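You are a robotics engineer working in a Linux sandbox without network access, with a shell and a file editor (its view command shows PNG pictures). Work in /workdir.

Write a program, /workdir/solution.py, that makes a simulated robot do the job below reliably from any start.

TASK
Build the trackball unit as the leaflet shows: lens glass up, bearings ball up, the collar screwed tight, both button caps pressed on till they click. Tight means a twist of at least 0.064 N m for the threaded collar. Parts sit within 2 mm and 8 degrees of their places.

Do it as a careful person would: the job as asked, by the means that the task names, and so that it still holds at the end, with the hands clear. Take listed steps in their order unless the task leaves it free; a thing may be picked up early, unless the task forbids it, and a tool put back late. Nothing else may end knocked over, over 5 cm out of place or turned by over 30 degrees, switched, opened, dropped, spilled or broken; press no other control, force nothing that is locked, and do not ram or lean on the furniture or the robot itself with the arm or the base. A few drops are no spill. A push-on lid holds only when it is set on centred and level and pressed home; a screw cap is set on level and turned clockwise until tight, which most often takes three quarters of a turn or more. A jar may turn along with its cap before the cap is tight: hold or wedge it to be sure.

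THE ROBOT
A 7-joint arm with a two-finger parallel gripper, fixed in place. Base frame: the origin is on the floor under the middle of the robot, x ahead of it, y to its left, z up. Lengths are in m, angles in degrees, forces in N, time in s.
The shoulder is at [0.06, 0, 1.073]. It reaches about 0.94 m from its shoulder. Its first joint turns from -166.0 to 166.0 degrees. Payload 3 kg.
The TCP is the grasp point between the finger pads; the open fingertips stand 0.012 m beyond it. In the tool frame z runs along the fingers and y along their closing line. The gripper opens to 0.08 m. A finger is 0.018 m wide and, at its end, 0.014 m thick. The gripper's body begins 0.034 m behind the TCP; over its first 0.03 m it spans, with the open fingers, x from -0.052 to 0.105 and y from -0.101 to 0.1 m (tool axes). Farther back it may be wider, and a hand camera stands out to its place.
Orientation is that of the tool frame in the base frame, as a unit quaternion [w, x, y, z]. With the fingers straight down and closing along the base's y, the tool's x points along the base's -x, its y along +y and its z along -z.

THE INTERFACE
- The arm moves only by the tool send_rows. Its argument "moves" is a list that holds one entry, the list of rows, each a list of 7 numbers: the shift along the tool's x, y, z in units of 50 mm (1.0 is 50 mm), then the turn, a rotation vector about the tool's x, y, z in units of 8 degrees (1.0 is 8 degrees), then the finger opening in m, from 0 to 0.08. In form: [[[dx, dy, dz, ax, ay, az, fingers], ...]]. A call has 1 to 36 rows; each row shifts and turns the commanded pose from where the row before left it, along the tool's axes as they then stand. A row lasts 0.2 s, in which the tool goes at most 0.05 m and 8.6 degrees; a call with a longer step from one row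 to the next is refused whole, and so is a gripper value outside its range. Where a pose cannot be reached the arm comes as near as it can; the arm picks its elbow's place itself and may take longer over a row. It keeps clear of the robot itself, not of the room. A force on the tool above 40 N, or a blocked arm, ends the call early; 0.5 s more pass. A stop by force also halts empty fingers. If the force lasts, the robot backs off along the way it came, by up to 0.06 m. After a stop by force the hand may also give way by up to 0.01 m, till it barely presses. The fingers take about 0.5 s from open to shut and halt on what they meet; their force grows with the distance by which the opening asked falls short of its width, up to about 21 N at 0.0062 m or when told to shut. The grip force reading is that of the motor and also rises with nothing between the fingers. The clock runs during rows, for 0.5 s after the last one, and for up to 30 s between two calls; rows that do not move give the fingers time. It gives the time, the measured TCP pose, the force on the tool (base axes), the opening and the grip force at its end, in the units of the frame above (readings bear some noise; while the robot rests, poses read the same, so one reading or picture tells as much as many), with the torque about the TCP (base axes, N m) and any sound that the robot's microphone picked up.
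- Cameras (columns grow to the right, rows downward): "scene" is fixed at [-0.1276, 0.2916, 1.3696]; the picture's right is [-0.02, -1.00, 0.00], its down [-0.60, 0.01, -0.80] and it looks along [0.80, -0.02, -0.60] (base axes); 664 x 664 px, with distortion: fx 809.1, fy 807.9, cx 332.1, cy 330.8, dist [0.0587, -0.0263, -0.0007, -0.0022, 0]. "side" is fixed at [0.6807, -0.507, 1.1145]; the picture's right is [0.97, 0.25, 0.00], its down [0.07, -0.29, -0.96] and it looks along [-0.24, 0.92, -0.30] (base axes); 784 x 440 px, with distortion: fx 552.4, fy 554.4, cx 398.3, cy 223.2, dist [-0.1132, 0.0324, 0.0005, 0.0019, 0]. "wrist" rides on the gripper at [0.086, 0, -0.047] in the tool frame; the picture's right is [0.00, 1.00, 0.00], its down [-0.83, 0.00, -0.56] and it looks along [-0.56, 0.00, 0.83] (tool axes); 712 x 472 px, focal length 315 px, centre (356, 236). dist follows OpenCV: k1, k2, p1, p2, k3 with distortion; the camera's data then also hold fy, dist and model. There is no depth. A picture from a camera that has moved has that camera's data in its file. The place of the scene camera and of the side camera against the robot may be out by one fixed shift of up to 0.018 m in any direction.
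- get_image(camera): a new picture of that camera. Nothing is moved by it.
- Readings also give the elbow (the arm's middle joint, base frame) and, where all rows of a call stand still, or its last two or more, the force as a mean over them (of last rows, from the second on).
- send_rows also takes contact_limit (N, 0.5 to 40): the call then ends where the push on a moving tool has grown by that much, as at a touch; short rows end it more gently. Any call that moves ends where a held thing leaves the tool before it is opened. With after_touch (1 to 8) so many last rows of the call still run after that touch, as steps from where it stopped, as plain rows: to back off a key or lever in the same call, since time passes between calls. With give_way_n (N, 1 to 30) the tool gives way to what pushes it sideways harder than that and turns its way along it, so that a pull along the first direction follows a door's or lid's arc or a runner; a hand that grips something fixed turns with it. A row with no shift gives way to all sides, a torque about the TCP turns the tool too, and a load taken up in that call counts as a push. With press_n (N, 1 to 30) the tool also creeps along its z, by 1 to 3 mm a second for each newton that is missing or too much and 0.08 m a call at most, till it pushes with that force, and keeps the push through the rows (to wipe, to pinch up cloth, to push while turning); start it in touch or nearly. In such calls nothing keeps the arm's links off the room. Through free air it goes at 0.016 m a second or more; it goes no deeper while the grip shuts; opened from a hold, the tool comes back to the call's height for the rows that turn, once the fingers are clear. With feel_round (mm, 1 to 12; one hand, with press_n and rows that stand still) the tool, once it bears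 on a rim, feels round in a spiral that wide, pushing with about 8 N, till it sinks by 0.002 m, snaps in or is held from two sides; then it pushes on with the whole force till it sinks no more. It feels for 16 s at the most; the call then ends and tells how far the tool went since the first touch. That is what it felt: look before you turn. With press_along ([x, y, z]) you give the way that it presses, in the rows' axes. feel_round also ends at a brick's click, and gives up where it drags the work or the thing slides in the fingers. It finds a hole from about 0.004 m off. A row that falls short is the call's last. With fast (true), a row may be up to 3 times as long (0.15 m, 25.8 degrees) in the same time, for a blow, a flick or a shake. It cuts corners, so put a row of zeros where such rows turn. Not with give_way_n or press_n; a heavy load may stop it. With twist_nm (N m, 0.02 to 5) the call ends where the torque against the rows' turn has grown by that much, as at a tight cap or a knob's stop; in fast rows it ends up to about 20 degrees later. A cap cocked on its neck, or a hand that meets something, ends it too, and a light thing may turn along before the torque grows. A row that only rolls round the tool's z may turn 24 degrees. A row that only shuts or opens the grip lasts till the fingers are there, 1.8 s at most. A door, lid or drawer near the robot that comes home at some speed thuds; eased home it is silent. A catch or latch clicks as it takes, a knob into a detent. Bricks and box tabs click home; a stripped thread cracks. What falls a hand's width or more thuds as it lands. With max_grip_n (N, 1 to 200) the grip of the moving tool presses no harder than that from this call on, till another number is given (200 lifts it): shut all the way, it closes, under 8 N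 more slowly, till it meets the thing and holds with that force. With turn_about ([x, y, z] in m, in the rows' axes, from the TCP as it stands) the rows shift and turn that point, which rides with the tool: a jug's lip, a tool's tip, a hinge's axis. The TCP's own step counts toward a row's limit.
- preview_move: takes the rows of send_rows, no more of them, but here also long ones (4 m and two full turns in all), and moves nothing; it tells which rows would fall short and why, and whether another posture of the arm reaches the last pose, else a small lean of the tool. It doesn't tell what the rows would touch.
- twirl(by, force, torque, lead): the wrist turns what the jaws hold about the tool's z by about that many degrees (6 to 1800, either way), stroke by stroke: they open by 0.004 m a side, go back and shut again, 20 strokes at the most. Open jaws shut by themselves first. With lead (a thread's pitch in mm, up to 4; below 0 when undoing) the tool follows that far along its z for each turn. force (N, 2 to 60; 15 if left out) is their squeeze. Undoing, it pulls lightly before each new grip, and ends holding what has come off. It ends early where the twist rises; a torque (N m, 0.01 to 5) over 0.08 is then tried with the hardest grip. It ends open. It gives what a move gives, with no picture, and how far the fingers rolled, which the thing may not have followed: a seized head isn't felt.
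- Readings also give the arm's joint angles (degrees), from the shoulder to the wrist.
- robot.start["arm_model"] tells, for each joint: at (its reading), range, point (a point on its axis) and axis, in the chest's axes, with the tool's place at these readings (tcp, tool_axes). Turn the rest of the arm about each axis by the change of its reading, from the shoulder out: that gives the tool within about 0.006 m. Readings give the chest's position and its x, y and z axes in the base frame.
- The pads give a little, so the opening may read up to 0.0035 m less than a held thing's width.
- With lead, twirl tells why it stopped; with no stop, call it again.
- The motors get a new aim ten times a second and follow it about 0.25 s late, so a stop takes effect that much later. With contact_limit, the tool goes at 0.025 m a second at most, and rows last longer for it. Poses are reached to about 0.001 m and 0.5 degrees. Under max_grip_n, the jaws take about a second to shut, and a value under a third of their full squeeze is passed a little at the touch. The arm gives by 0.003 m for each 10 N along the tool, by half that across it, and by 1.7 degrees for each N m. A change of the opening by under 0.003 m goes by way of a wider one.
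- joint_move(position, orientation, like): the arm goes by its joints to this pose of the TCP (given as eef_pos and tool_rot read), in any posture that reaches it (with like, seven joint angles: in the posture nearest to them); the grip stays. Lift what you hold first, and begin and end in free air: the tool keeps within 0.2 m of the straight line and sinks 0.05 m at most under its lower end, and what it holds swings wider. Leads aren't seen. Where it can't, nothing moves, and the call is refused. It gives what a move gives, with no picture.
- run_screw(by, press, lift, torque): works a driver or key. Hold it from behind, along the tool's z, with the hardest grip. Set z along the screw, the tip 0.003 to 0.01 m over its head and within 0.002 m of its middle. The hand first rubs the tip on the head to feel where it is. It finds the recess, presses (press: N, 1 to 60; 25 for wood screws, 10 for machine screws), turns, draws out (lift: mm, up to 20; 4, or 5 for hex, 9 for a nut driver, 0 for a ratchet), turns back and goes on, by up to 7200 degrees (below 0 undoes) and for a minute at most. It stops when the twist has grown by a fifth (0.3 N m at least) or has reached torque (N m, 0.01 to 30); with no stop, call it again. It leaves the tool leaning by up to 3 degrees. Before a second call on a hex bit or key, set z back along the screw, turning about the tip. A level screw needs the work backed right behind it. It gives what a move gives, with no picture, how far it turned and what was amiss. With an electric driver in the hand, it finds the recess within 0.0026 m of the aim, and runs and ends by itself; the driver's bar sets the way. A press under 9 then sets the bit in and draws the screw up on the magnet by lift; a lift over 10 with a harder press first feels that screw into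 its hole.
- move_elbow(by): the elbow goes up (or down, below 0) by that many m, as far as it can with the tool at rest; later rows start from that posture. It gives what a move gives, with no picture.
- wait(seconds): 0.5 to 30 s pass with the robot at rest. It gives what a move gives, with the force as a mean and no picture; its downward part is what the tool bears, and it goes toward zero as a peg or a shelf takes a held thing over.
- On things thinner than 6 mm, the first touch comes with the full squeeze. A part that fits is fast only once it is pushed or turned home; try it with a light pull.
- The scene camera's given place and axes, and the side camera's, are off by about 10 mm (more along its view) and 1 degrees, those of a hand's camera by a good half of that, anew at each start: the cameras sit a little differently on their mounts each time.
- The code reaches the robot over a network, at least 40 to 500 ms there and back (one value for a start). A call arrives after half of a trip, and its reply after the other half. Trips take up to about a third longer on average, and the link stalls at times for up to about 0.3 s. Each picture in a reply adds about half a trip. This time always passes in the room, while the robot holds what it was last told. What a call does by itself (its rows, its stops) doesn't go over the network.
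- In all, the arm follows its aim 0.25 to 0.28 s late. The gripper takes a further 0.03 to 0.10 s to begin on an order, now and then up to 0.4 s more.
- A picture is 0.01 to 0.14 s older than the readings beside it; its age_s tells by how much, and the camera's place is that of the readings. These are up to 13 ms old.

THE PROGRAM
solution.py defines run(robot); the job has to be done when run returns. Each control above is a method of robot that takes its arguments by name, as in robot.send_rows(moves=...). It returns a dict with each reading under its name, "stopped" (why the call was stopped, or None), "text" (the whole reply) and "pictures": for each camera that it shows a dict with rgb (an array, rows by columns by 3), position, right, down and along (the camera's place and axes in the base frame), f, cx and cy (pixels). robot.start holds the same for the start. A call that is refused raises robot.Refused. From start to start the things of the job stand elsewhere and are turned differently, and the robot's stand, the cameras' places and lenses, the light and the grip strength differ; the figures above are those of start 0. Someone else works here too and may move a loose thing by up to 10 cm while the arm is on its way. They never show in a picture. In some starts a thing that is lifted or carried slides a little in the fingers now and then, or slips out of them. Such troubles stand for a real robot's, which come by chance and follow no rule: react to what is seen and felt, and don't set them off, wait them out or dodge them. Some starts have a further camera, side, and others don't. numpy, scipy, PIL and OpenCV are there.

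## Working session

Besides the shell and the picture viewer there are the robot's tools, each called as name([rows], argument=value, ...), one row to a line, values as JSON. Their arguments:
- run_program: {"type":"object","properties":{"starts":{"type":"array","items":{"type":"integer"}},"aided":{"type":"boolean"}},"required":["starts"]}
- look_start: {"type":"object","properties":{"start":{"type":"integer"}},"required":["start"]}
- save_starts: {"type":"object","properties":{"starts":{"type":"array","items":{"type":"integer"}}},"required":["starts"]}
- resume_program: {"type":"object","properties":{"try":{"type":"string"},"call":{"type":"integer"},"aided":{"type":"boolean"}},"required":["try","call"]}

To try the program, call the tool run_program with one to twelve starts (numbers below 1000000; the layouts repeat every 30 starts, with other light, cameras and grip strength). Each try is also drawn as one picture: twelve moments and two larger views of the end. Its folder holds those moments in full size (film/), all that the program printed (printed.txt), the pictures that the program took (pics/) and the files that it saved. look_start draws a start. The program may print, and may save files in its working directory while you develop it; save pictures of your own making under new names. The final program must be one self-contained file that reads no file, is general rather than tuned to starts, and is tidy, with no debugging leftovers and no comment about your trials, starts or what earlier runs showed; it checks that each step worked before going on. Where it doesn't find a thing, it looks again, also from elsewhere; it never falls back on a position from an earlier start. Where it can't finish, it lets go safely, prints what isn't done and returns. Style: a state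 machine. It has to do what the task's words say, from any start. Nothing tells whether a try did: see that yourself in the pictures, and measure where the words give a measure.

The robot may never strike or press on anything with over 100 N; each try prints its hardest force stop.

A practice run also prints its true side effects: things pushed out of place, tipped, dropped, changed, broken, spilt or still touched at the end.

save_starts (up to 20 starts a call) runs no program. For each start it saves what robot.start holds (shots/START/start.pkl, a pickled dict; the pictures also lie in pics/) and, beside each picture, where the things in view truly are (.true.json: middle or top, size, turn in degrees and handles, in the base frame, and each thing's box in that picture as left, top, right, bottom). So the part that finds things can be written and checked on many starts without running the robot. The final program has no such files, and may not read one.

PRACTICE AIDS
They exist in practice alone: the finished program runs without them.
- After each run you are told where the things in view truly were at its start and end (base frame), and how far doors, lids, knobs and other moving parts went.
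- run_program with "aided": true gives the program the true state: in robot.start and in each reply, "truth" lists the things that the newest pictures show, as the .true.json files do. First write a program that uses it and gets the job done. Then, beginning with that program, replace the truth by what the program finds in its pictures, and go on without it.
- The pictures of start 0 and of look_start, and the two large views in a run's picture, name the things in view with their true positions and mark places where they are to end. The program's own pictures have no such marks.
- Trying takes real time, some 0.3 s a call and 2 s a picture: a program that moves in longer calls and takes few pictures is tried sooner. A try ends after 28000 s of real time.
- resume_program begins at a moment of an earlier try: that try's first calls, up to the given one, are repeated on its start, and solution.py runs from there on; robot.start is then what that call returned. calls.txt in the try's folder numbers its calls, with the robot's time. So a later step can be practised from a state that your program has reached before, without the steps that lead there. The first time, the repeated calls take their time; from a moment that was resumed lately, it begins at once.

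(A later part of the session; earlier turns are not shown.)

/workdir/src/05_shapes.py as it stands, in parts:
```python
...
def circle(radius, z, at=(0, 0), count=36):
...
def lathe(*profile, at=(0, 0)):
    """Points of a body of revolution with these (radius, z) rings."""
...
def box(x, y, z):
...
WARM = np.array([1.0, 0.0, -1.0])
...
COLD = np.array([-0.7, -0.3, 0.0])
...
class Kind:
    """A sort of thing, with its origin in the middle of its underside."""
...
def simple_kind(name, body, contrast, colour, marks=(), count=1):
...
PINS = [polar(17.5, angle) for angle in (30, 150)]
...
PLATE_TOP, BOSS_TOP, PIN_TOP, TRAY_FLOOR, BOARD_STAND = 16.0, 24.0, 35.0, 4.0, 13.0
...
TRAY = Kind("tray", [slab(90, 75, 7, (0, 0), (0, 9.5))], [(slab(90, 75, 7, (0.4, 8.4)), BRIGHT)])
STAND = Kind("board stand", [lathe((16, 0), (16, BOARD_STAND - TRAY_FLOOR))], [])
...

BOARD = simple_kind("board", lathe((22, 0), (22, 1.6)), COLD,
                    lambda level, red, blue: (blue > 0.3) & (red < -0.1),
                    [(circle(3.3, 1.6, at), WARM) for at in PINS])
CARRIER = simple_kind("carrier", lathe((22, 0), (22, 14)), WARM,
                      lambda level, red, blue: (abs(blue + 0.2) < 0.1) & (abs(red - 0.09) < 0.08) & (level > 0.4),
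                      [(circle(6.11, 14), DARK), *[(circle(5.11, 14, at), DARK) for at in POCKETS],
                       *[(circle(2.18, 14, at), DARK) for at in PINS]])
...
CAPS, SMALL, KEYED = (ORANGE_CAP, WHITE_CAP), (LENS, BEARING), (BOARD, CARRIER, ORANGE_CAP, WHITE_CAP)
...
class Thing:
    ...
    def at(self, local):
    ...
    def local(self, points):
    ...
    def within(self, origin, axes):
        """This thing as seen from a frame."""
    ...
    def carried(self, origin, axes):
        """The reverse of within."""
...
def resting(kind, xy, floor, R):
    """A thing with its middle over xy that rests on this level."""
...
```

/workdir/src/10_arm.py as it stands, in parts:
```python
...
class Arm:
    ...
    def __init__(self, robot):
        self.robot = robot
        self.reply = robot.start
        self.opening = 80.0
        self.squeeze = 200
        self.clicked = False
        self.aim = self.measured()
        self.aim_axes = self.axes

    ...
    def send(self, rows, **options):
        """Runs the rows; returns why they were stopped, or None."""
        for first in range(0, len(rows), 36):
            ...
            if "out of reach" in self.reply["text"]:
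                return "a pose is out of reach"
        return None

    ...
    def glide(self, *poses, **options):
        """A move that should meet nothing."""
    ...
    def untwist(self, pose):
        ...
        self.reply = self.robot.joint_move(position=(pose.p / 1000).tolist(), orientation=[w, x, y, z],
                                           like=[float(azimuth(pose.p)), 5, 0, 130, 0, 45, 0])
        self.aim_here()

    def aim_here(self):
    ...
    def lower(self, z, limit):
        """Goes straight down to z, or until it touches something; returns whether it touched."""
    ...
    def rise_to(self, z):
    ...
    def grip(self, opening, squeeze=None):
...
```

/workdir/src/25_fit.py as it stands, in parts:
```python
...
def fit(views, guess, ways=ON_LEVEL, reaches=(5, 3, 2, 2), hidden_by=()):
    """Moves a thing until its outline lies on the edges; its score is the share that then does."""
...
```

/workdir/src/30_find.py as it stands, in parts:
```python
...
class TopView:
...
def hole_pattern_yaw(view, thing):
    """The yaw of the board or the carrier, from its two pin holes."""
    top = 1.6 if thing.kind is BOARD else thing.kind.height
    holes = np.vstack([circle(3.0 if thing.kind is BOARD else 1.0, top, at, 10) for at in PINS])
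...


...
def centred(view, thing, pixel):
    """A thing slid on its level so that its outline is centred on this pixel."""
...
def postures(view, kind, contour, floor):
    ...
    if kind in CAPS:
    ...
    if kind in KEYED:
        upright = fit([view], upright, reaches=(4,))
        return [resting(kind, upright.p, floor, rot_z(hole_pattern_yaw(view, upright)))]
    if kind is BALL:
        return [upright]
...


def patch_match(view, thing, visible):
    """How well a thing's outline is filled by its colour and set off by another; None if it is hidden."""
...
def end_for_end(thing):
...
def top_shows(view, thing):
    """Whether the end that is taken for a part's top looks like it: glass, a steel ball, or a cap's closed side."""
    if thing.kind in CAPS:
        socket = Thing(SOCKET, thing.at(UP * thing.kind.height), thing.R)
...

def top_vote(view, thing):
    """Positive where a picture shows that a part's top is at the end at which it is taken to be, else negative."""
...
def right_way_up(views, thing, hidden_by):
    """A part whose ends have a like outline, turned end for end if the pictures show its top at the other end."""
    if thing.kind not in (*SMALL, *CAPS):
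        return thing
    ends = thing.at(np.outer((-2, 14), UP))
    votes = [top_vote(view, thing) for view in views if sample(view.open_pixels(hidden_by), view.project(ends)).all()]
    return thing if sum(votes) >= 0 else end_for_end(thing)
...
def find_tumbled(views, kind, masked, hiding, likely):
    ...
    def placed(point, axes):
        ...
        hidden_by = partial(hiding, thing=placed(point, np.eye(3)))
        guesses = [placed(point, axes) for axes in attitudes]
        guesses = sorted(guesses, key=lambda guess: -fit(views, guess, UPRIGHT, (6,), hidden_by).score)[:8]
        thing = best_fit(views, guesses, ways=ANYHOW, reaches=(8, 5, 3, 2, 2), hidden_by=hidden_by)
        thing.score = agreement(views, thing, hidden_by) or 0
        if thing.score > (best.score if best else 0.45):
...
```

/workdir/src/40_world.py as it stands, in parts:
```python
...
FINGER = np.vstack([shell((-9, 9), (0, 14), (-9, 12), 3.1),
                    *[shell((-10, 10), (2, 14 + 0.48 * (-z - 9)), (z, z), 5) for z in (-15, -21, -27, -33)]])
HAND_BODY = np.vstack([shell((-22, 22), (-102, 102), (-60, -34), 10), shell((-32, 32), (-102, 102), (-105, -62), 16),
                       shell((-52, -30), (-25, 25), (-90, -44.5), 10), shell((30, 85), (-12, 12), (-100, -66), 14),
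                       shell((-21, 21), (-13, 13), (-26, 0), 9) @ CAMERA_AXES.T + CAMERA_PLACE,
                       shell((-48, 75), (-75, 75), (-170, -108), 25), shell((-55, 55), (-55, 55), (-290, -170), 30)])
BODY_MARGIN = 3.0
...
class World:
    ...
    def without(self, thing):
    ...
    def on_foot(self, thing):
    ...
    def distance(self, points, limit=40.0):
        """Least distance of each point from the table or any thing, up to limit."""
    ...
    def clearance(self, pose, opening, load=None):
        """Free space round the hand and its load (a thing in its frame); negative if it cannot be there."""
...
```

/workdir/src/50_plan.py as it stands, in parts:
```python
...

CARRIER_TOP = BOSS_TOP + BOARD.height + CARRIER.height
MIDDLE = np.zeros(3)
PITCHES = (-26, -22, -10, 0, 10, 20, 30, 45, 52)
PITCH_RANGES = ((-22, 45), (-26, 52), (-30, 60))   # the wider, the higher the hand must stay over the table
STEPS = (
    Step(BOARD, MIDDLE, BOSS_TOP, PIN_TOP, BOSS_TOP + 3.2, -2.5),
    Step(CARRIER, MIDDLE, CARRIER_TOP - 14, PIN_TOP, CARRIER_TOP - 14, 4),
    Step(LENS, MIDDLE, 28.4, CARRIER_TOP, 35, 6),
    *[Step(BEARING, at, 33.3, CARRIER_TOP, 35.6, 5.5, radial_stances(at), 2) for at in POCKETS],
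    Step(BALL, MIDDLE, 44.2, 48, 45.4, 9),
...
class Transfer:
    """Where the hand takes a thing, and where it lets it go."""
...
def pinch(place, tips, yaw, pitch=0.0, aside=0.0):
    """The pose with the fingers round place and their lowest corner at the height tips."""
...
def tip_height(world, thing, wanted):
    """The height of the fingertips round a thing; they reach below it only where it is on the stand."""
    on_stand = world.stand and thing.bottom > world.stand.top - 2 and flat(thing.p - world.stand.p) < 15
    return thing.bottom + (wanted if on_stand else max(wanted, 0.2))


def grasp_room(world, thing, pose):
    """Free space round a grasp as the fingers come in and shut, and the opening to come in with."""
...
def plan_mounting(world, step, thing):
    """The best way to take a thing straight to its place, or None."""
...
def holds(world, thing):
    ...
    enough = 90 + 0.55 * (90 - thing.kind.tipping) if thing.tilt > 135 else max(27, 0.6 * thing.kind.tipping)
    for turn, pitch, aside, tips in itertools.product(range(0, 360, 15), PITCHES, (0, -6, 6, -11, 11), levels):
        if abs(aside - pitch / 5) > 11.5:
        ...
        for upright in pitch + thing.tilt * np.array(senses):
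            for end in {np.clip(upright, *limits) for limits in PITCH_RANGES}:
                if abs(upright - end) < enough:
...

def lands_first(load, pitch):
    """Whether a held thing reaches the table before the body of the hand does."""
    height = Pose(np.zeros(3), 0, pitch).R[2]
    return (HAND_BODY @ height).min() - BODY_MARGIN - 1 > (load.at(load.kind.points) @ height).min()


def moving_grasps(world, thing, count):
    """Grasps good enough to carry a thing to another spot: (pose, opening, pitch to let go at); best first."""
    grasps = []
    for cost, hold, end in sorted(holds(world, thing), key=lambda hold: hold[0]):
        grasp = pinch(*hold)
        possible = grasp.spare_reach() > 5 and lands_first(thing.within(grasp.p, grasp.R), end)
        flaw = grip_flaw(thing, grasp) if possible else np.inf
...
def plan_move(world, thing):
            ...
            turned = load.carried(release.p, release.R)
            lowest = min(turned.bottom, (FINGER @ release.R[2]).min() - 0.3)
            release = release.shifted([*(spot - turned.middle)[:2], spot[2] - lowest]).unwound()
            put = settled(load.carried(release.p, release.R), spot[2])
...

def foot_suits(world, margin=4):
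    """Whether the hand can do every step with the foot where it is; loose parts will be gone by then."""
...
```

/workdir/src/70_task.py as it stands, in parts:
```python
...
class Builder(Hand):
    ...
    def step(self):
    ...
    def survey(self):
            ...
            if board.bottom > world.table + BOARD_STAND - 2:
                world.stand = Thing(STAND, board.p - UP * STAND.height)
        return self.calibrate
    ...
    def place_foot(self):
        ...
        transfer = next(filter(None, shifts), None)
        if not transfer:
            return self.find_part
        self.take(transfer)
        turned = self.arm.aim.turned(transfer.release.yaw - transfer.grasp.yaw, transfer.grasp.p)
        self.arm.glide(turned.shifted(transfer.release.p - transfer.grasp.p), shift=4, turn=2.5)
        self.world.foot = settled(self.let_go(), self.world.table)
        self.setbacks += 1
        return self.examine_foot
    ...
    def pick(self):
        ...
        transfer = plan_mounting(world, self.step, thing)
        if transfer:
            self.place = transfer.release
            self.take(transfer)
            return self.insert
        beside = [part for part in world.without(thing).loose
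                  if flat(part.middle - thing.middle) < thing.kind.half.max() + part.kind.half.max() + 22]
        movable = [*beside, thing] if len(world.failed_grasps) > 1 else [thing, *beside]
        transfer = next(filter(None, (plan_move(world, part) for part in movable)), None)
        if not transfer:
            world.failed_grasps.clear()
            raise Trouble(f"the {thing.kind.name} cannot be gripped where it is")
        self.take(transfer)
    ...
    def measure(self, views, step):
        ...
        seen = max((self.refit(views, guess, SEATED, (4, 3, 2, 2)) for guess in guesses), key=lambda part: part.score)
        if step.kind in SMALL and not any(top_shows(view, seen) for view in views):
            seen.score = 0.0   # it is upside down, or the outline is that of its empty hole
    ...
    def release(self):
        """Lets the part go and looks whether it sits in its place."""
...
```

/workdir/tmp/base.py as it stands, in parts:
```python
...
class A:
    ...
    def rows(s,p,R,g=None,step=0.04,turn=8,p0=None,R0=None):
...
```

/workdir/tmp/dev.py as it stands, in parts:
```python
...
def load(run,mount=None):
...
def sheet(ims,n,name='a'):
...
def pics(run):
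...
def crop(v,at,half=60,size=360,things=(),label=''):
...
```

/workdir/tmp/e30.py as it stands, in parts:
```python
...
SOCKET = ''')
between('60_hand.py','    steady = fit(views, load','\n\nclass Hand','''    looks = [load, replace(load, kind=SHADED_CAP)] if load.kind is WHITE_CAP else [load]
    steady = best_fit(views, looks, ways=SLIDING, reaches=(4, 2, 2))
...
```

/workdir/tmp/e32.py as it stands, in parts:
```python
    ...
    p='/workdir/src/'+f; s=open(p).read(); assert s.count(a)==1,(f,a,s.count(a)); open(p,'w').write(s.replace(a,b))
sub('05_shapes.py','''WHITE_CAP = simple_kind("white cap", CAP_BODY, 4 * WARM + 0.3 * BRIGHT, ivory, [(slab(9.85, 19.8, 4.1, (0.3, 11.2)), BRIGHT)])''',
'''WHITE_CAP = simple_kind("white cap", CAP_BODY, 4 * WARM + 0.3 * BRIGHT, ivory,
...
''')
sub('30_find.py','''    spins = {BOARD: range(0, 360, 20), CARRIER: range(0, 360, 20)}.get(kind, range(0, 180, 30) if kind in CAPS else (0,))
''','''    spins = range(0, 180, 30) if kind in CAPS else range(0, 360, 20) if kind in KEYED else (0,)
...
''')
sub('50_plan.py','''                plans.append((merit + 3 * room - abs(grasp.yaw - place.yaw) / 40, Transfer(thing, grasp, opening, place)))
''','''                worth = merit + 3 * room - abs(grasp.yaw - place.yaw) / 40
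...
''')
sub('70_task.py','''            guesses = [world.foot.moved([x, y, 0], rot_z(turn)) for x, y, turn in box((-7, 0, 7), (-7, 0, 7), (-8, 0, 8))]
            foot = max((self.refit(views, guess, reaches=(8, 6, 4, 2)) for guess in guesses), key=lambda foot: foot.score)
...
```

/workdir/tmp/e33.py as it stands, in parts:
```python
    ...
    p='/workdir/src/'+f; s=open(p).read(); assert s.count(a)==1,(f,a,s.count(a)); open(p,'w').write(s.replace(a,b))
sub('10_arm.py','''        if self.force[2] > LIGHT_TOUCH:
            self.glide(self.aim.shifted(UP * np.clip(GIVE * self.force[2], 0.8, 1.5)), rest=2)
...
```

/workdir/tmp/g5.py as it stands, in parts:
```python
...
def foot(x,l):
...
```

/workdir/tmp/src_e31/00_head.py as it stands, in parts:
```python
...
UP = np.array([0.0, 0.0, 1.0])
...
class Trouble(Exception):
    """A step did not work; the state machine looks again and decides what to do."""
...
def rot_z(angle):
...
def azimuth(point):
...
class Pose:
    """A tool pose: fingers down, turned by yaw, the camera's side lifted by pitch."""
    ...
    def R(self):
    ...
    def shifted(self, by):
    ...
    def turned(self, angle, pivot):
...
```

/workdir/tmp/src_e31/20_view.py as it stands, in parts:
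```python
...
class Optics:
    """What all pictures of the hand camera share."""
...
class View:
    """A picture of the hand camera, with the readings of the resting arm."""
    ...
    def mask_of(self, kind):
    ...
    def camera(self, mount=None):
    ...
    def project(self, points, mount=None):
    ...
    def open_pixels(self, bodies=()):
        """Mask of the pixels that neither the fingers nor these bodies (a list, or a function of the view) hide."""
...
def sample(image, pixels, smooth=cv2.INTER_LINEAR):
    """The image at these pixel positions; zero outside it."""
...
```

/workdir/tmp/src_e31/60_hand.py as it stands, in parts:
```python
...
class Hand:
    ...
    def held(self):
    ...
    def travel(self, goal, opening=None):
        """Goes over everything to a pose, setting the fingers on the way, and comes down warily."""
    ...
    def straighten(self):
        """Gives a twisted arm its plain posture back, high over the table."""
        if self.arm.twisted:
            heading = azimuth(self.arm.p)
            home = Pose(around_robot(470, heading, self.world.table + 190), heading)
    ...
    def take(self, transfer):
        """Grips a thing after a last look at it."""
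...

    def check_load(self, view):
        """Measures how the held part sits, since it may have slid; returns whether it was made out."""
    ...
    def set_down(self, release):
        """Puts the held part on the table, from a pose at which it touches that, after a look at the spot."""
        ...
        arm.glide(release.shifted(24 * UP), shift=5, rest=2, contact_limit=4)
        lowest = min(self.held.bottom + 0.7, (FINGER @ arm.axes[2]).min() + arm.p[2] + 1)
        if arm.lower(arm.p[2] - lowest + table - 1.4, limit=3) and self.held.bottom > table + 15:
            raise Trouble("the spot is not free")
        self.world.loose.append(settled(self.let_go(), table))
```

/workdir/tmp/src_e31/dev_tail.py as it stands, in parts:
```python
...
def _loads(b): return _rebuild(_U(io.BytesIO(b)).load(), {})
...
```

View /workdir/tmp/v189.png

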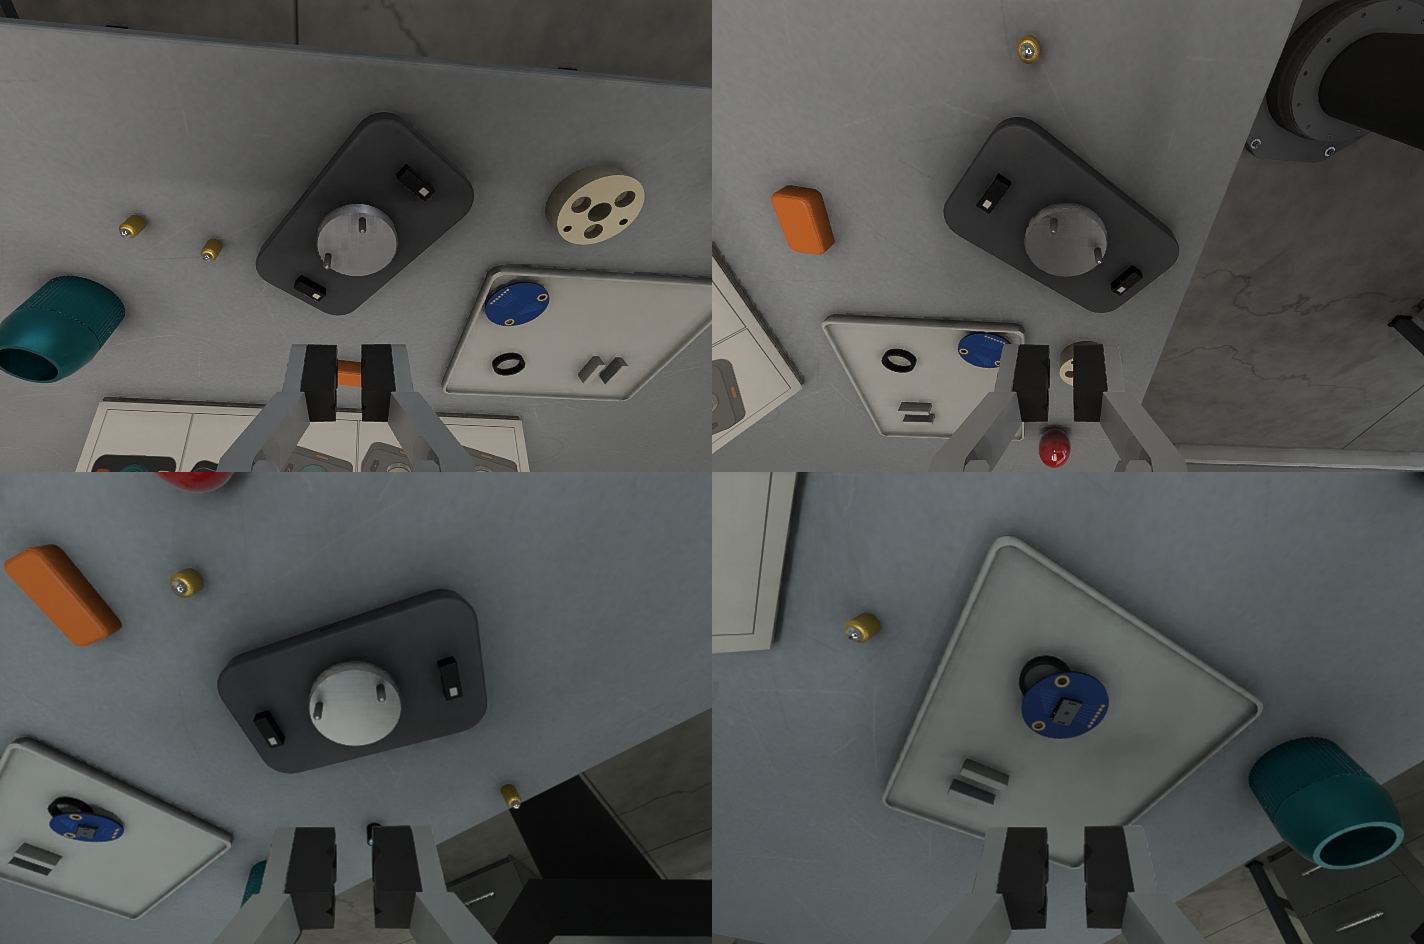

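```bash
cd /workdir; python3 - <<'E'
import glob,re,collections,os
c=collections.Counter(); n=0; rows=[]
for d in sorted(glob.glob('runs/*')):
    if not os.path.exists(d+'/dev.log') or not os.path.exists(d+'/solution.py'): continue
    s=open(d+'/solution.py').read()
    if 'RESUME=None' not in s or 'FAULTS=0' not in s: continue
    L=open(d+'/dev.log').read(); n+=1
    pr=open(d+'/printed.txt').read()
    for m in re.finditer(r'(\w+):([a-z ]+)\d TROUBLE (.*left the (?:tool|fingers))',L):
        c[m[2]]+=1; rows.append((d[5:],m[1],m[2],'built' if 'is built' in pr else 'NOT'))
print(n,c)
for r in rows:
    if r[3]=='NOT' or r[2] in('board','collar'): print(*r)
E
sed -n 1,40p tmp/drops.py
```

```text
57 Counter({'board': 5, 'collar': 3, 'orange cap': 2, 'white cap': 2, 'carrier': 2, 'lens': 1})
030_start69 insert board built
037_start127 insert board built
037_start129 insert collar built
038_start141 insert board built
042_start147 insert board built
051_start170 insert board NOT
051_start170 insert collar NOT
051_start171 insert collar built
# drops.py RUN: what became of each dropped part
exec(open('/workdir/tmp/dev.py').read())
import re
NM={'board':'board','carrier':'carrier','lens':'lens','bearing':'ball bearing','ball':'red ball','collar':'collar','orange cap':'cap','white cap':'cap'}
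AB={'find_part':'f','pick':'p','insert':'i','release':'r','next_step':'OK','recover':'R','put_aside':'a','examine_foot':'x','search':'s','place_foot':'','tighten':'t','press_home':'h','give_up':'GIVEUP','finish':'','find_work':'W','survey':'','calibrate':'','nudge':'n','reseat':'e','clear_way':'c'}
for d in sorted(glob.glob(f'/workdir/runs/{sys.argv[1]}*')):
    log=open(d+'/dev.log').read().split('\n'); L=pickle.load(open(d+'/log.pkl','rb'))['pics']
    steps={}
    for l in log:
        m=re.match(r'(\d+) (\w+):([a-z ]+)(\d+) (.*)',l)
        if not m: continue
        c,st,kind,k,rest=m.groups(); e=steps.setdefault(int(k),dict(kind=kind,seq='',c0=int(c),tr=[],drop=[])); e['c1']=int(c)
        if rest.startswith('>>'): e['seq']+=AB.get(st,'?')
        if rest.startswith('TROUBLE'):
            if 'DROP' in rest or 'left' in rest: e['drop'].append(int(c)); e['seq']+='[D]' if 'DROP' in rest else '[slip]'
            else: e['seq']+='!'; e['tr'].append(c+' '+re.sub(r'the |stopped in row \d+: ','',rest[8:])[:30])
    print(d[14:],log[-2].split()[0],'DONE' if 'built' in open(d+'/printed.txt').read() else 'FAILED')
    for k,e in steps.items():
        if e['seq'].lstrip('W') in ('fpirOK','fpitrOK','','pxfpirOK','xfpirOK','fpfpirOK'): continue
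        where=''
        for c in e['drop'][:2]:
            for l in L:
                if l['call']>c and l['truth']:
                    w=_loads(l['known'])[0]
                    if not w.foot: continue
                    known=[t.middle for t in w.loose+w.mounted if NM[t.kind.name]==NM[e['kind']]]
                    T=[t for t in l['truth'] if NM[e['kind']] in t['name'] and all(flat(np.array(t['centre'])*1000-p)>4 for p in known)]
                    if T: where+=f" @{c} {w.foot.local(np.array(T[0]['centre'])*1000).round().astype(int).tolist()} tilt {T[0]['tilt']}"; break
        print('   ',e['kind']+str(k),f"{e['c0']}+{e['c1']-e['c0']}",e['seq'][:70],where,'|'.join(e['tr'][:4]))
```

```bash
cd /workdir; cat tmp/dev.py; cat > tmp/t58.py <<'E'
exec(open('/workdir/tmp/dev.py').read())
for d in sorted(glob.glob('/workdir/runs/061*')):
    L=pickle.load(open(d+'/log.pkl','rb'))['pics']; last=None; out=[]
    for l in L:
        for t in l['truth'] or []:
            if 'board' in t['name']:
                k=(tuple(np.round(np.array(t['centre'])*1000).astype(int).tolist()),t['tilt'])
                if k!=last: out.append(f"{l['call']}:{k[0]} {k[1]}")
                last=k; T=t
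    print(d[-3:],' | '.join(out))
print(T)
E
python3 tmp/t58.py | cut -c1-420; grep -n 'target\|TROUBLE\|take' runs/061_start188/dev.log | cut -c1-160
```

```text
import glob,pickle,sys,time
for _f in sorted(glob.glob('/workdir/src/[0-9]*.py')): exec(compile(open(_f).read(),_f,'exec'))
np.set_printoptions(precision=2,suppress=True,linewidth=200)
def load(run,mount=None):
    L=pickle.load(open(f'/workdir/runs/{run}/log.pkl','rb')); m=Optics() if mount is None else mount
    V=[View(l['pic'],m,l.get('opening',80)) for l in L]
    T={}
    for l in L:
        for t in l['truth'] or []: T[(t['name'],tuple(t['centre']))]=t
    return L,V,m,list(T.values())
SURVEYS=[f.split('/')[3] for f in sorted(glob.glob('/workdir/runs/01[45]_*/log.pkl'))]
def draw(view,things,crop=None,size=480,fingers=False):
    im=view.rgb[:,:,::-1].copy()
    if crop is None: A=np.array([[1.,0,0],[0,1,0]]); out=im
    else:
        c=view.project(things[0].middle); k=size/2/crop; A=np.array([[k,0,size/2-k*c[0]],[0,k,size/2-k*c[1]]]); out=cv2.warpAffine(im,A,(size,size),flags=cv2.INTER_CUBIC)
    B=[t.at(b) for t in things for b,_ in t.kind.outline]
    if fingers: B+=[b@view.tool_axes.T+view.tcp for b in finger_bodies(view.opening)]
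    for b in B:
        for u in view.project(silhouette(view,b,2.5)[0]):
            u=A@[*u,1]
            if abs(u).max()<3000: cv2.circle(out,tuple((u*16).astype(int)),14,(255,0,255),-1,cv2.LINE_AA,4)
    return out
def sheet(ims,n,name='a'):
    ims=list(ims)
    while len(ims)%n: ims.append(ims[0]*0)
    cv2.imwrite(f'/workdir/tmp/{name}.png',np.vstack([np.hstack(ims[i:i+n]) for i in range(0,len(ims),n)]))
CALL0=0
exec(open('/workdir/src/dev_tail.py').read())
def fake(pic,opening):
    A=Rotation.from_matrix(np.array([pic['right'],pic['down'],pic['along']]).T).as_matrix()@CAMERA_AXES.T; q=Rotation.from_matrix(A).as_quat()
    return dict(eef_pos=np.array(pic['position'])-A@CAMERA_PLACE/1000,tool_rot=[q[3],*q[:3]],grip_width=opening/1000)
def pics(run):
    L=pickle.load(open(glob.glob(f'/workdir/runs/{run}*/log.pkl')[0],'rb'))['pics']; out={}
    for l in L:
        rgb=cv2.imdecode(np.frombuffer(l['png'],np.uint8),1)[:,:,::-1]
        v=View(dict(l['pic'],rgb=rgb),l.get('reply') or fake(l['pic'],l['opening']),Optics(l['mount'].copy(),l['table_colour'])); v.tag=l['tag']; v.truth=l['truth']; v.world,v.load=_loads(l['known']); out[l['call']]=v
    return out
def crop(v,at,half=60,size=360,things=(),label=''):
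    im=v.rgb[:,:,::-1].copy(); c=v.project(np.array(at,float)); k=size/2/half; A=np.array([[k,0,size/2-k*c[0]],[0,k,size/2-k*c[1]]]); out=cv2.warpAffine(im,A,(size,size),flags=cv2.INTER_CUBIC)
    for b in [t.at(b) for t in things for b,_ in t.kind.outline]:
        for u in v.project(silhouette(v,b,2.5)[0]):
            u=A@[*u,1]
            if abs(u).max()<3000: cv2.circle(out,tuple((u*16).astype(int)),12,(255,0,255),-1,cv2.LINE_AA,4)
    cv2.putText(out,label,(4,16),0,.55,(0,0,255),2); return out
180 3:(435, 516, 755) 0 | 42:(525, 323, 768) 28 | 63:(614, 123, 807) 1 | 69:(615, 123, 742) 0 | 92:(545, 310, 783) 0 | 102:(545, 311, 766) 0
181 3:(403, 687, 755) 0 | 74:(512, 591, 749) 18 | 93:(447, 464, 809) 2 | 99:(447, 465, 742) 0 | 112:(582, 532, 784) 1 | 123:(582, 530, 766) 0
182 3:(321, 699, 755) 0 | 42:(366, 636, 751) 11 | 87:(217, 400, 2) 180
183 3:(342, 649, 755) 0 | 42:(388, 593, 751) 12 | 83:(161, 645, 804) 0 | 91:(162, 645, 742) 0 | 106:(472, 494, 782) 1 | 117:(472, 493, 766) 0
184 3:(414, 600, 755) 0 | 42:(469, 478, 751) 13 | 61:(288, 465, 800) 0 | 67:(288, 464, 742) 0 | 84:(325, 442, 742) 0 | 109:(523, 343, 782) 0 | 117:(521, 343, 766) 0
185 5:(93, 543, 755) 0 | 45:(393, 598, 766) 0 | 62:(448, 422, 803) 1 | 68:(448, 422, 742) 0 | 88:(391, 586, 783) 0 | 102:(390, 586, 766) 0
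186 3:(317, 699, 755) 0 | 42:(328, 686, 754) 21 | 75:(461, 539, 810) 0 | 81:(461, 539, 742) 0 | 94:(550, 382, 783) 0 | 103:(549, 383, 766) 0
187 3:(363, 679, 755) 0 | 69:(496, 479, 766) 0
188 3:(365, 654, 755) 0 | 58:(499, 571, 742) 0 | 100:(592, 514, 783) 0 | 162:(592, 513, 784) 16 | 164:(592, 514, 830) 16 | 168:(546, 350, 802) 15 | 170:(547, 349, 847) 15 | 177:(547, 349, 742) 0 | 199:(590, 513, 784) 0 | 212:(592, 512, 766) 0
189 3:(768, 270, 755) 0 | 42:(695, 167, 746) 180
{'name': 'blue sensor board', 'centre': [0.695, 0.167, 0.746], 'size': [0.044, 0.044, 0.005], 'yaw': 153.0, 'tilt': 180, 'foot_top_z': [0.744, 0.749]}
11:32 place_foot:board0  take [-0.64, -0.0, 30.13] [0.0, 0.0] 51.46 s 0.75 w 45.00
17:46 find_part:board0 target [(np.float64(0.8874007030816817), np.float64(0.0))]
20:53 pick:board0  take [0.45, 0.0, 10.03] [0.0, 0.0] 45.02 s 0.78 w 43.30
22:54 insert:board0 TROUBLE DROP at row 16
29:66 find_part:board0 target [(np.float64(0.7958995380894797), np.float64(0.0))]
31:66 pick:board0 TROUBLE the board cannot be gripped where it is
38:78 find_part:board0 target [(np.float64(0.9117007127357354), np.float64(0.22836011174872617))]
40:78 pick:board0 TROUBLE the board cannot be gripped where it is
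47:89 find_part:board0 target [(np.float64(0.8667065064376325), np.float64(0.0))]
50:97 pick:board0  take [-0.29, -0.0, 12.03] [-0.36, 0.07] 60.03 s 0.89 w 43.10
86:165 insert:board0 TROUBLE the board is askew in the fingers
97:186 find_part:board0 target [(np.float64(0.8956318545653488), np.float64(0.0))]
100:196 pick:board0  take [-1.13, -0.0, 13.02] [0.25, 0.05] 59.61 s 0.94 w 43.30
```

```bash
cd /workdir; sed -n '48,112p' runs/061_start188/dev.log | cut -c1-150; cat > tmp/t59.py <<'E'
exec(open('/workdir/tmp/dev.py').read())
L=pickle.load(open('/workdir/runs/061_start188/log.pkl','rb'))
for c in (66,78,89):
    st=_loads(L['snaps'][c]); w=st['world']; w.top_view=_loads(L['top']); t=st['target']
    print(c,t.p,t.yaw,t.tilt,'table',w.table,'tray',w.tray.p,w.tray.yaw,'stand',w.stand.p,'local',w.tray.local(t.p),w.foot.local(t.p))
    print(len(moving_grasps(w,t,5)),plan_mounting(w,STEPS[0],t) is not None,[round(grasp_room(w,t,pinch(t.p,tip_height(w,t,-2.5),y))[0],1) for y in range(0,180,15)])
V=pics('061_start188')
ks=[k for k in V if 60<k<166]; print(ks)
sheet([crop(V[k],[499,571,742] if k<98 else [592,513,775],half=90,size=400,label=str(k)) for k in ks if k in (66,89,93,100,121,141,162,164) or k>98][:8],4,'a')
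E
python3 tmp/t59.py
```

```text
89 pick:board0 >> t=249.4 real=363 cpu=73
93 pick:board0  refit board d [-0.36, -0.32, 0.0] 0.27 s 0.89
97 pick:board0  take [-0.29, -0.0, 12.03] [-0.36, 0.07] 60.03 s 0.89 w 43.10
97 insert:board0 >> t=266.8 real=372 cpu=74
100 insert:board0  load 0.76 False [-0.06, 0.03, 0.29] 179.29
100 insert:board0  check_load [-0.35, 0.03, 12.32] [-0.71, 0.07] 60.72 s 0.76 w 43.10
100 insert:board0  refit foot d [0.08, 0.09, 0.0] 0.08 s 0.85
106 insert:board0    down -0.62 [-0.05, -0.21, 0.26]
107 insert:board0    down 0.38 [-0.08, 0.2, -0.3]
108 insert:board0    down 2.08 [0.57, 0.37, -0.93]
109 insert:board0    down 3.59 [0.19, 0.69, -1.67]
110 insert:board0    down 4.49 [0.25, 0.08, -2.69]
112 insert:board0 peck False [-0.08, -0.46, 6.19] [-0.85, -0.11, -0.89]
119 insert:board0    down 0.28 [-0.18, 0.46, -0.17]
120 insert:board0    down 1.48 [-0.14, 0.22, -0.11]
121 insert:board0    down 3.28 [-0.35, -0.02, -0.19]
123 insert:board0 peck False [-0.36, 0.0, 5.69] [-0.2, 0.9, -0.5]
126 insert:board0    down -1.52 [-0.24, -0.35, 0.08]
127 insert:board0    down 0.88 [0.19, -0.04, 0.18]
128 insert:board0    down 1.88 [0.02, -0.17, 0.32]
129 insert:board0    down 2.98 [0.11, -0.13, 0.09]
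131 insert:board0 peck False [-0.26, -0.2, 5.99] [0.2, -0.04, -1.6]
134 insert:board0    down 0.48 [-0.16, -0.07, 0.37]
135 insert:board0    down 2.18 [-0.15, 0.32, 0.25]
136 insert:board0    down 2.38 [-2.27, -0.94, -1.36]
138 insert:board0 peck False [0.14, -0.0, 6.08] [-1.77, -0.3, -2.08]
145 insert:board0    down -0.42 [0.13, 0.14, 0.21]
146 insert:board0    down 0.58 [0.12, -0.06, 0.12]
147 insert:board0    down 1.68 [-1.3, 0.32, -1.09]
148 insert:board0    down 1.88 [-3.2, 1.09, -3.32]
150 insert:board0 peck False [0.18, -0.28, 6.18] [0.02, 1.08, -3.6]
155 insert:board0    down 0.19 [0.03, -0.25, 0.07]
156 insert:board0    down 1.69 [-0.62, 0.2, -0.88]
157 insert:board0    down 2.19 [-2.35, 0.71, -2.23]
159 insert:board0 peck False [0.3, -0.12, 6.08] [-1.93, -0.04, -1.08]
162 insert:board0  load 0.12 False [0.03, -0.0, -0.28] 179.23
165 insert:board0  load again 0.10 False [-0.02, -0.0, 0.06] 179.10
165 insert:board0  check_load [-0.35, 0.03, 12.32] [-0.71, 0.07] 60.72 s 0.76 w 43.10
165 insert:board0 TROUBLE the board is askew in the fingers
165 recover:board0 >> t=360.3 real=433 cpu=75
166 put_aside:board0 >> t=361.3 real=434 cpu=75
168 put_aside:board0  load 0.12 False [0.07, -0.0, -0.87] 179.68
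171 put_aside:board0  load again 0.14 False [0.16, -0.0, 0.16] 179.66
171 put_aside:board0  check_load [-0.35, 0.03, 12.32] [-0.71, 0.07] 60.72 s 0.76 w 43.10
175 examine_foot:board0 >> t=380.6 real=448 cpu=76
181 examine_foot:board0  refit foot d [-0.35, -0.77, 0.0] -0.57 s 0.85
181 examine_foot:board0 foot [-0.35, -0.77, 0.0] -0.57 0.85
181 place_foot:board0 >> t=393.3 real=463 cpu=81
181 find_part:board0 >> t=393.3 real=464 cpu=81
186 find_part:board0 target [(np.float64(0.8956318545653488), np.float64(0.0))]
186 pick:board0 >> t=410.1 real=473 cpu=83
190 pick:board0  refit board d [-0.55, -0.62, 0.0] 0.22 s 0.94
196 pick:board0  take [-1.13, -0.0, 13.02] [0.25, 0.05] 59.61 s 0.94 w 43.30
196 insert:board0 >> t=429.9 real=481 cpu=84
199 insert:board0  load 0.72 False [0.1, 0.05, -1.21] 179.94
199 insert:board0  check_load [-1.03, 0.05, 11.81] [0.0, 0.05] 60.03 s 0.72 w 43.30
199 insert:board0  refit foot d [-0.09, 0.43, 0.0] 0.08 s 0.89
205 insert:board0    down -0.02 [-0.01, 0.13, 0.04]
206 insert:board0    down 0.98 [-0.9, 0.26, -1.03]
207 insert:board0    down 3.08 [-1.33, 0.58, -1.25]
209 insert:board0 peck True [0.87, -0.19, 7.28] [1.73, 1.05, -0.4]
209 release:board0 >> t=450.4 real=496 cpu=84
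212 release:board0 foot [-0.28, 0.3, 0.0] 0.09 0.84
212 release:board0  refit board d [-0.18, 0.03, -0.38] 0.10 s 0.88
212 release:board0  refit board d [-0.18, 0.06, -2.79] -0.06 s 0.81
66 [499.18 571.29 739.64] -120.09384020545613 0.22836011174872617 table 740.2716234800687 tray [375.72 606.26 740.  ] 137.2211910671026 stand [365.06 653.93 744.  ] local [-114.37  -58.19   -0.36] [100.38 -44.67  -0.63]
0 False [np.float64(-0.5), np.float64(-4.2), np.float64(-4.2), np.float64(-4.2), np.float64(-4.2), np.float64(-4.2), np.float64(-4.2), np.float64(-4.0), np.float64(-0.5), np.float64(-0.5), np.float64(-0.5), np.float64(-0.5)]
78 [499.29 570.96 739.64] -120.08038137314477 0.22836011174872617 table 740.2716234800687 tray [375.72 606.26 740.  ] 137.2211910671026 stand [365.06 653.93 744.  ] local [-114.67  -58.01   -0.36] [100.03 -44.43  -0.63]
0 False [np.float64(-0.5), np.float64(-4.2), np.float64(-4.2), np.float64(-4.2), np.float64(-4.2), np.float64(-4.2), np.float64(-4.2), np.float64(-3.7), np.float64(-0.5), np.float64(-0.5), np.float64(-0.5), np.float64(-0.5)]
89 [499.15 570.86 740.27] -120.30182126005253 0.0 table 740.2716234800687 tray [375.72 606.26 740.  ] 137.2211910671026 stand [365.06 653.93 744.  ] local [-114.64  -57.85    0.27] [100.19 -44.18  -0.  ]
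5 True [np.float64(0.4), np.float64(-3.5), np.float64(-3.5), np.float64(-3.5), np.float64(-3.5), np.float64(-3.5), np.float64(-3.5), np.float64(-3.5), np.float64(2.0), np.float64(2.0), np.float64(2.0), np.float64(2.0)]
[62, 64, 66, 69, 71, 73, 75, 78, 81, 83, 85, 87, 89, 93, 100, 162, 164]
```

View /workdir/tmp/a.png

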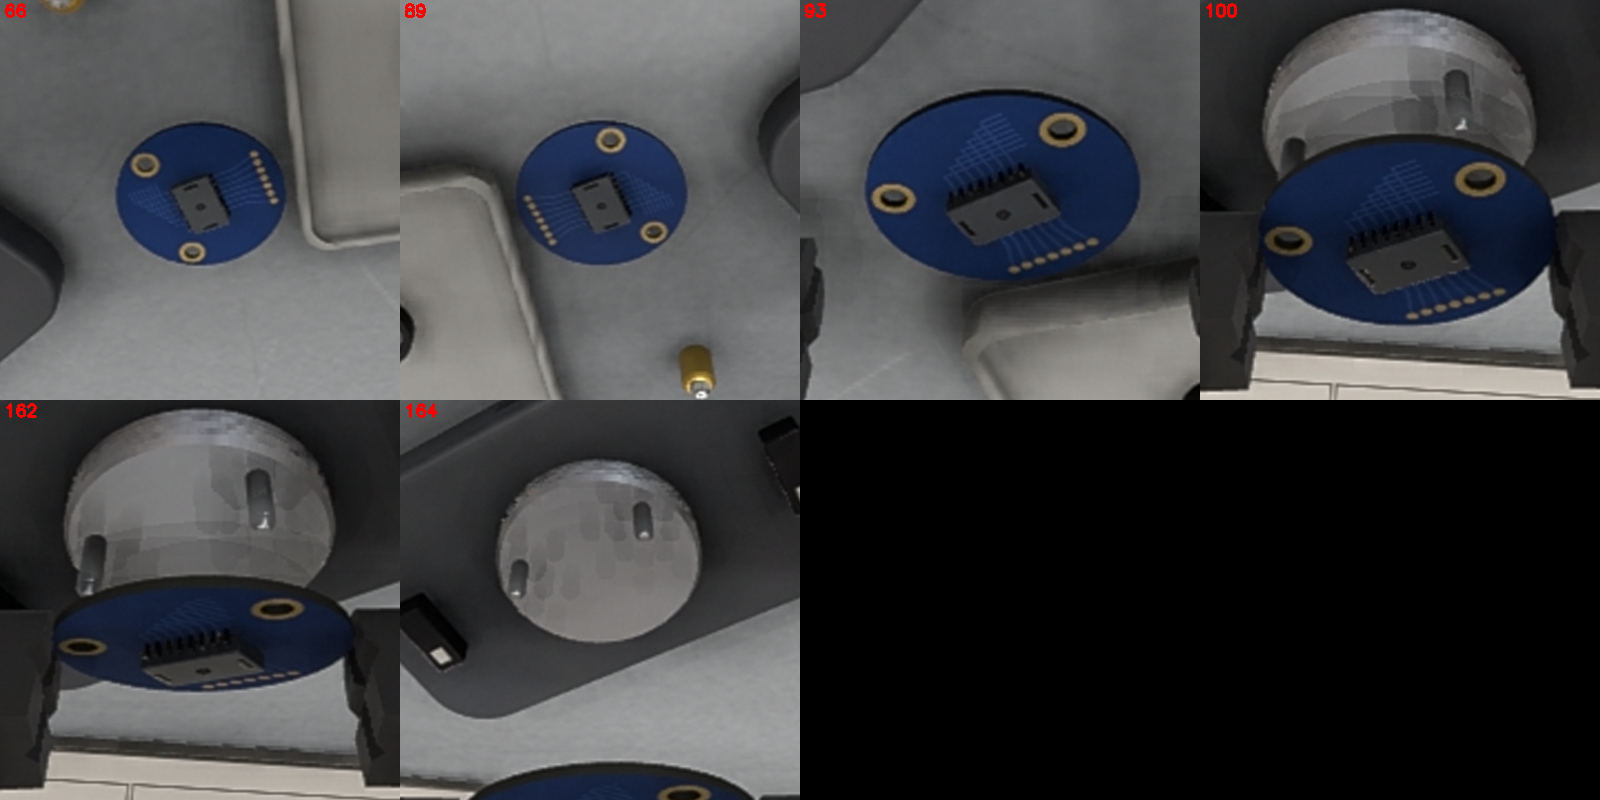

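```bash
cd /workdir; cp -r src tmp/src_e33; cat > tmp/e34.py <<'E'
def sub(f,a,b):
    p='/workdir/src/'+f; s=open(p).read(); assert s.count(a)==1,(f,a,s.count(a)); open(p,'w').write(s.replace(a,b))
# the chip
sub('05_shapes.py','''BOARD = simple_kind("board", lathe((22, 0), (22, 1.6)), COLD,
                    lambda level, red, blue: (blue > 0.3) & (red < -0.1),
                    [(circle(3.3, 1.6, at), WARM) for at in PINS])
''','''DISC_TOP = 1.6
DISC, CHIP = lathe((22, 0), (22, DISC_TOP)), box((-7, 7), (-5, 5), (DISC_TOP, 4.8))
BOARD = Kind("board", [DISC, CHIP], [(DISC, COLD), *[(circle(3.3, DISC_TOP, at), WARM) for at in PINS]],
             lambda level, red, blue: (blue > 0.3) & (red < -0.1))
''')
sub('50_plan.py','BOSS_TOP + BOARD.height + CARRIER.height','BOSS_TOP + DISC_TOP + CARRIER.height')
sub('30_find.py','top = 1.6 if thing.kind is BOARD','top = DISC_TOP if thing.kind is BOARD')
sub('30_find.py','''        upright = fit([view], upright, reaches=(4,))
        return [resting(kind, upright.p, floor, rot_z(hole_pattern_yaw(view, upright)))]
''','''        upright = fit([view], centred(view, upright, centre), reaches=(4,))
        if kind is BOARD and not top_shows(view, upright):
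            return [centred(view, end_for_end(upright), centre)]
        return [resting(kind, upright.p, floor, rot_z(hole_pattern_yaw(view, upright)))]
''')
sub('30_find.py','''    """Whether the end that is taken for a part's top looks like it: glass, a steel ball, or a cap's closed side."""
''','''    """Whether the end that is taken for a part's top looks like it: a chip, glass, a steel ball or a closed side."""
    if thing.kind is BOARD:
        return sample(view.mask_of(BOARD), view.project(thing.at(circle(2, BOARD.height - 1)))).mean() < 0.6
''')
sub('30_find.py','''    if thing.kind not in (*SMALL, *CAPS):
        return thing
    ends = thing.at(np.outer((-2, 14), UP))
''','''    if thing.kind not in (BOARD, *SMALL, *CAPS):
        return thing
    ends = thing.at(np.outer((-2, min(14, thing.kind.height + 2)), UP))
''')
sub('30_find.py','''        guesses = [placed(point, axes) for axes in attitudes]
''','''        guesses = [placed(point, axes) for axes in attitudes]
        if kind is BOARD:   # its rim looks the same from either side
            guesses = [guess for guess in guesses if sum(top_vote(view, guess) for view in views) >= 0]
''')
sub('70_task.py','''        if step.kind in SMALL and not any(top_shows(view, seen) for view in views):''','''        if step.kind in (BOARD, *SMALL) and not any(top_shows(view, seen) for view in views):''')
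sub('70_task.py','''                world.stand = Thing(STAND, board.p - UP * STAND.height)''','''                world.stand = resting(STAND, board.p, board.bottom - STAND.height, np.eye(3))''')
# fingertips stay over the floor
sub('50_plan.py','''    return thing.bottom + (wanted if on_stand else max(wanted, 0.2))
''','''    floor = world.table + TRAY_FLOOR * (abs(world.tray.local(thing.p)[:2]) < TRAY.half - 3).all()
    return max(thing.bottom + (wanted if on_stand else max(wanted, 0.2)), floor + 0.2)
''')
# turning the board over
sub('50_plan.py','''PITCH_RANGES = ((-22, 45), (-26, 52), (-30, 60))   # the wider, the higher the hand must stay over the table
''','''PITCH_RANGES = ((-22, 45), (-26, 52), (-30, 60))   # the wider, the higher the hand must stay over the table
FLIP_RANGE, FLIP_FALL = (-45, 78), 16   # a board that is turned over is let go from up to this high
''')
sub('50_plan.py','''    for turn, pitch, aside, tips in itertools''','''    ranges = PITCH_RANGES
    if thing.kind is BOARD and thing.tilt > 90:   # it cannot rest on its edge, so it has to go over in one move
        enough, ranges = 78, (*PITCH_RANGES, FLIP_RANGE)
    for turn, pitch, aside, tips in itertools''')
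sub('50_plan.py','for limits in PITCH_RANGES}:','for limits in ranges}:')
sub('50_plan.py','''def lands_first(load, pitch):
    """Whether a held thing reaches the table before the body of the hand does."""
    height = Pose(np.zeros(3), 0, pitch).R[2]
    return (HAND_BODY @ height).min() - BODY_MARGIN - 1 > (load.at(load.kind.points) @ height).min()
''','''def body_level(axes):
    """The level, from the TCP, that the body of the hand needs to stay clear of."""
    return (HAND_BODY @ axes[2]).min() - BODY_MARGIN - 1


def fall(load, pitch):
    """How high over the table a held thing still is when the body of the hand can go no lower."""
    axes = Pose(np.zeros(3), 0, pitch).R
    return load.carried(np.zeros(3), axes).bottom - body_level(axes)
''')
sub('50_plan.py','''    grasps = []
    for cost, hold, end''','''    grasps, allowed = [], FLIP_FALL * (thing.kind is BOARD and thing.tilt > 90)
    for cost, hold, end''')
sub('50_plan.py','''lands_first(thing.within(grasp.p, grasp.R), end)''','''fall(thing.within(grasp.p, grasp.R), end) < allowed''')
sub('50_plan.py','''            lowest = min(turned.bottom, (FINGER @ release.R[2]).min() - 0.3)
''','''            lowest = min(turned.bottom, (FINGER @ release.R[2]).min() - 0.3, body_level(release.R))
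''')
sub('60_hand.py','''        lowest = min(self.held.bottom + 0.7, (FINGER @ arm.axes[2]).min() + arm.p[2] + 1)
        if arm.lower(arm.p[2] - lowest + table - 1.4, limit=3) and self.held.bottom > table + 15:
''','''        lowest = min(self.held.bottom - arm.p[2] + 0.7, (FINGER @ arm.axes[2]).min() + 1, body_level(arm.axes) + 1.4)
        if arm.lower(table - lowest - 1.4, limit=3) and arm.p[2] + lowest > table + 15:
''')
# drawing a flat part out of a nook
sub('50_plan.py','''def foot_suits(''','''def plan_drag(world, thing):
    """A way to draw a flat part, under the shut fingertips, out of a nook to where it can be gripped; or None."""
    if thing.kind not in KEYED or 5 < thing.tilt < 175 or world.on_foot(thing):
        return None
    others, rim = world.without(thing), thing.at(thing.kind.points) * [1, 1, 0] + UP * (thing.bottom + 5)
    for shift in sorted((polar(30, heading) for heading in range(0, 360, 30)),
                        key=lambda shift: -others.distance(rim + shift).mean()):
        moved = thing.moved(shift)
        if (min(others.distance(rim + share * shift).min() for share in (0.25, 0.5, 0.75, 1)) > 0.5
                and moving_grasps(replace(others, loose=others.loose + [moved]), moved, 1)):
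            for turn in sorted(range(-90, 195, 15), key=abs):
                touch = pinch(thing.middle, thing.top, azimuth(thing.p) + turn)
                if min(others.clearance(pose, 0) for pose in (touch, touch.shifted(shift))) > 1:
                    return Transfer(thing, touch, 0, touch.shifted(shift))
    return None


def foot_suits(''')
sub('60_hand.py','''    def check_load(self, view):''','''    def drag(self, transfer):
        """Draws a flat thing along under the shut fingertips."""
        arm, shift = self.arm, transfer.release.p - transfer.grasp.p
        self.travel(transfer.grasp.shifted(12 * UP))
        arm.grip(0, 20)
        arm.lower(transfer.grasp.p[2] - 2, limit=2)
        arm.glide(arm.aim.shifted(shift), shift=3, press_n=3)
        arm.aim_here()
        arm.rise_to(transfer.grasp.p[2] + 30)
        arm.grip(60)
        self.world.loose = self.world.without(transfer.thing).loose + [transfer.thing.moved(shift)]

    def check_load(self, view):''')
sub('70_task.py','''        if not transfer:
            world.failed_grasps.clear()
            raise Trouble(f"the {thing.kind.name} cannot be gripped where it is")
        self.take(transfer)
        self.set_down(transfer.release)
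        self.setbacks += 1
''','''        if transfer:
            self.take(transfer)
            self.set_down(transfer.release)
        else:
            world.failed_grasps.clear()
            transfer = plan_drag(world, thing)
            if not transfer:
                raise Trouble(f"the {thing.kind.name} cannot be gripped where it is")
            self.drag(transfer)
        self.setbacks += 1
''')
# no detour with a load
sub('10_arm.py','''        self.clicked = False
''','''        self.clicked = False
        self.fell_short = False   # whether a pose was out of reach in the arm's present posture
''')
sub('10_arm.py','''                return "a pose is out of reach"
''','''                self.fell_short = True
                return "a pose is out of reach"
''')
sub('10_arm.py','''0, 130, 0, 45, 0])
''','''0, 130, 0, 45, 0])
        self.fell_short = False
''')
sub('60_hand.py','''        """Gives a twisted arm its plain posture back, high over the table."""
        if self.arm.twisted:
''','''        """Gives a twisted arm its plain posture back, high up; with a part in the hand, only if it has to be."""
        if self.arm.twisted and (self.arm.fell_short or not self.load):
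''')
E
python3 tmp/e34.py; cat > tmp/t60.py <<'E'
# is an upright board ever taken for one that is upside down, and the reverse?
exec(open('/workdir/tmp/dev.py').read())
import os,collections
cnt=collections.Counter(); bad=[]
for d in sorted(glob.glob('/workdir/runs/0[3-6]*/log.pkl')):
    run=d.split('/')[3]
    try: L=pickle.load(open(d,'rb'))['pics']
    except Exception: continue
    for l in L:
        if 'board' not in l['tag'] or l['tag'].startswith(('insert','survey')) and False: continue
        T=[t for t in l['truth'] or [] if 'board' in t['name']]
        if not T or T[0].get('tilt') not in (0,180) or 'reply' not in l: continue
        t=T[0]; rgb=cv2.imdecode(np.frombuffer(l['png'],np.uint8),1)[:,:,::-1]
        last=[m for m in L if not m['tag'].startswith(('survey','calibrate'))]
        if not last: continue
        v=View(dict(l['pic'],rgb=rgb),l['reply'],Optics(last[0]['mount'].copy(),last[0]['table_colour']))
        th=Thing(BOARD,np.array(t['centre'])*1000-UP*2.4)
        if t['tilt']==180: th=th.moved(UP*3.2)
        if (patch_match(v,th,v.open_pixels()) or 0)<0.5: continue
        m=sample(v.mask_of(BOARD),v.project(th.at(circle(2,BOARD.height-1)))).mean(); dist=np.linalg.norm(v.camera()[0]-th.p)
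        cnt[(t['tilt'],'far' if dist>260 else 'near',round(float(m)*5)/5)]+=1
        if (m>=0.6)!=(t['tilt']==180): bad.append((run,l['call'],int(dist),round(float(m),2)))
for k in sorted(cnt): print(k,cnt[k])
print(bad[:30])
E
time python3 tmp/t60.py
```

```text
(0, 'far', 0.0) 455
(0, 'near', 0.0) 568
(180, 'far', 1.0) 18
(180, 'near', 1.0) 58
[]
real	0m38.959s
user	0m35.314s
sys	0m1.778s
```

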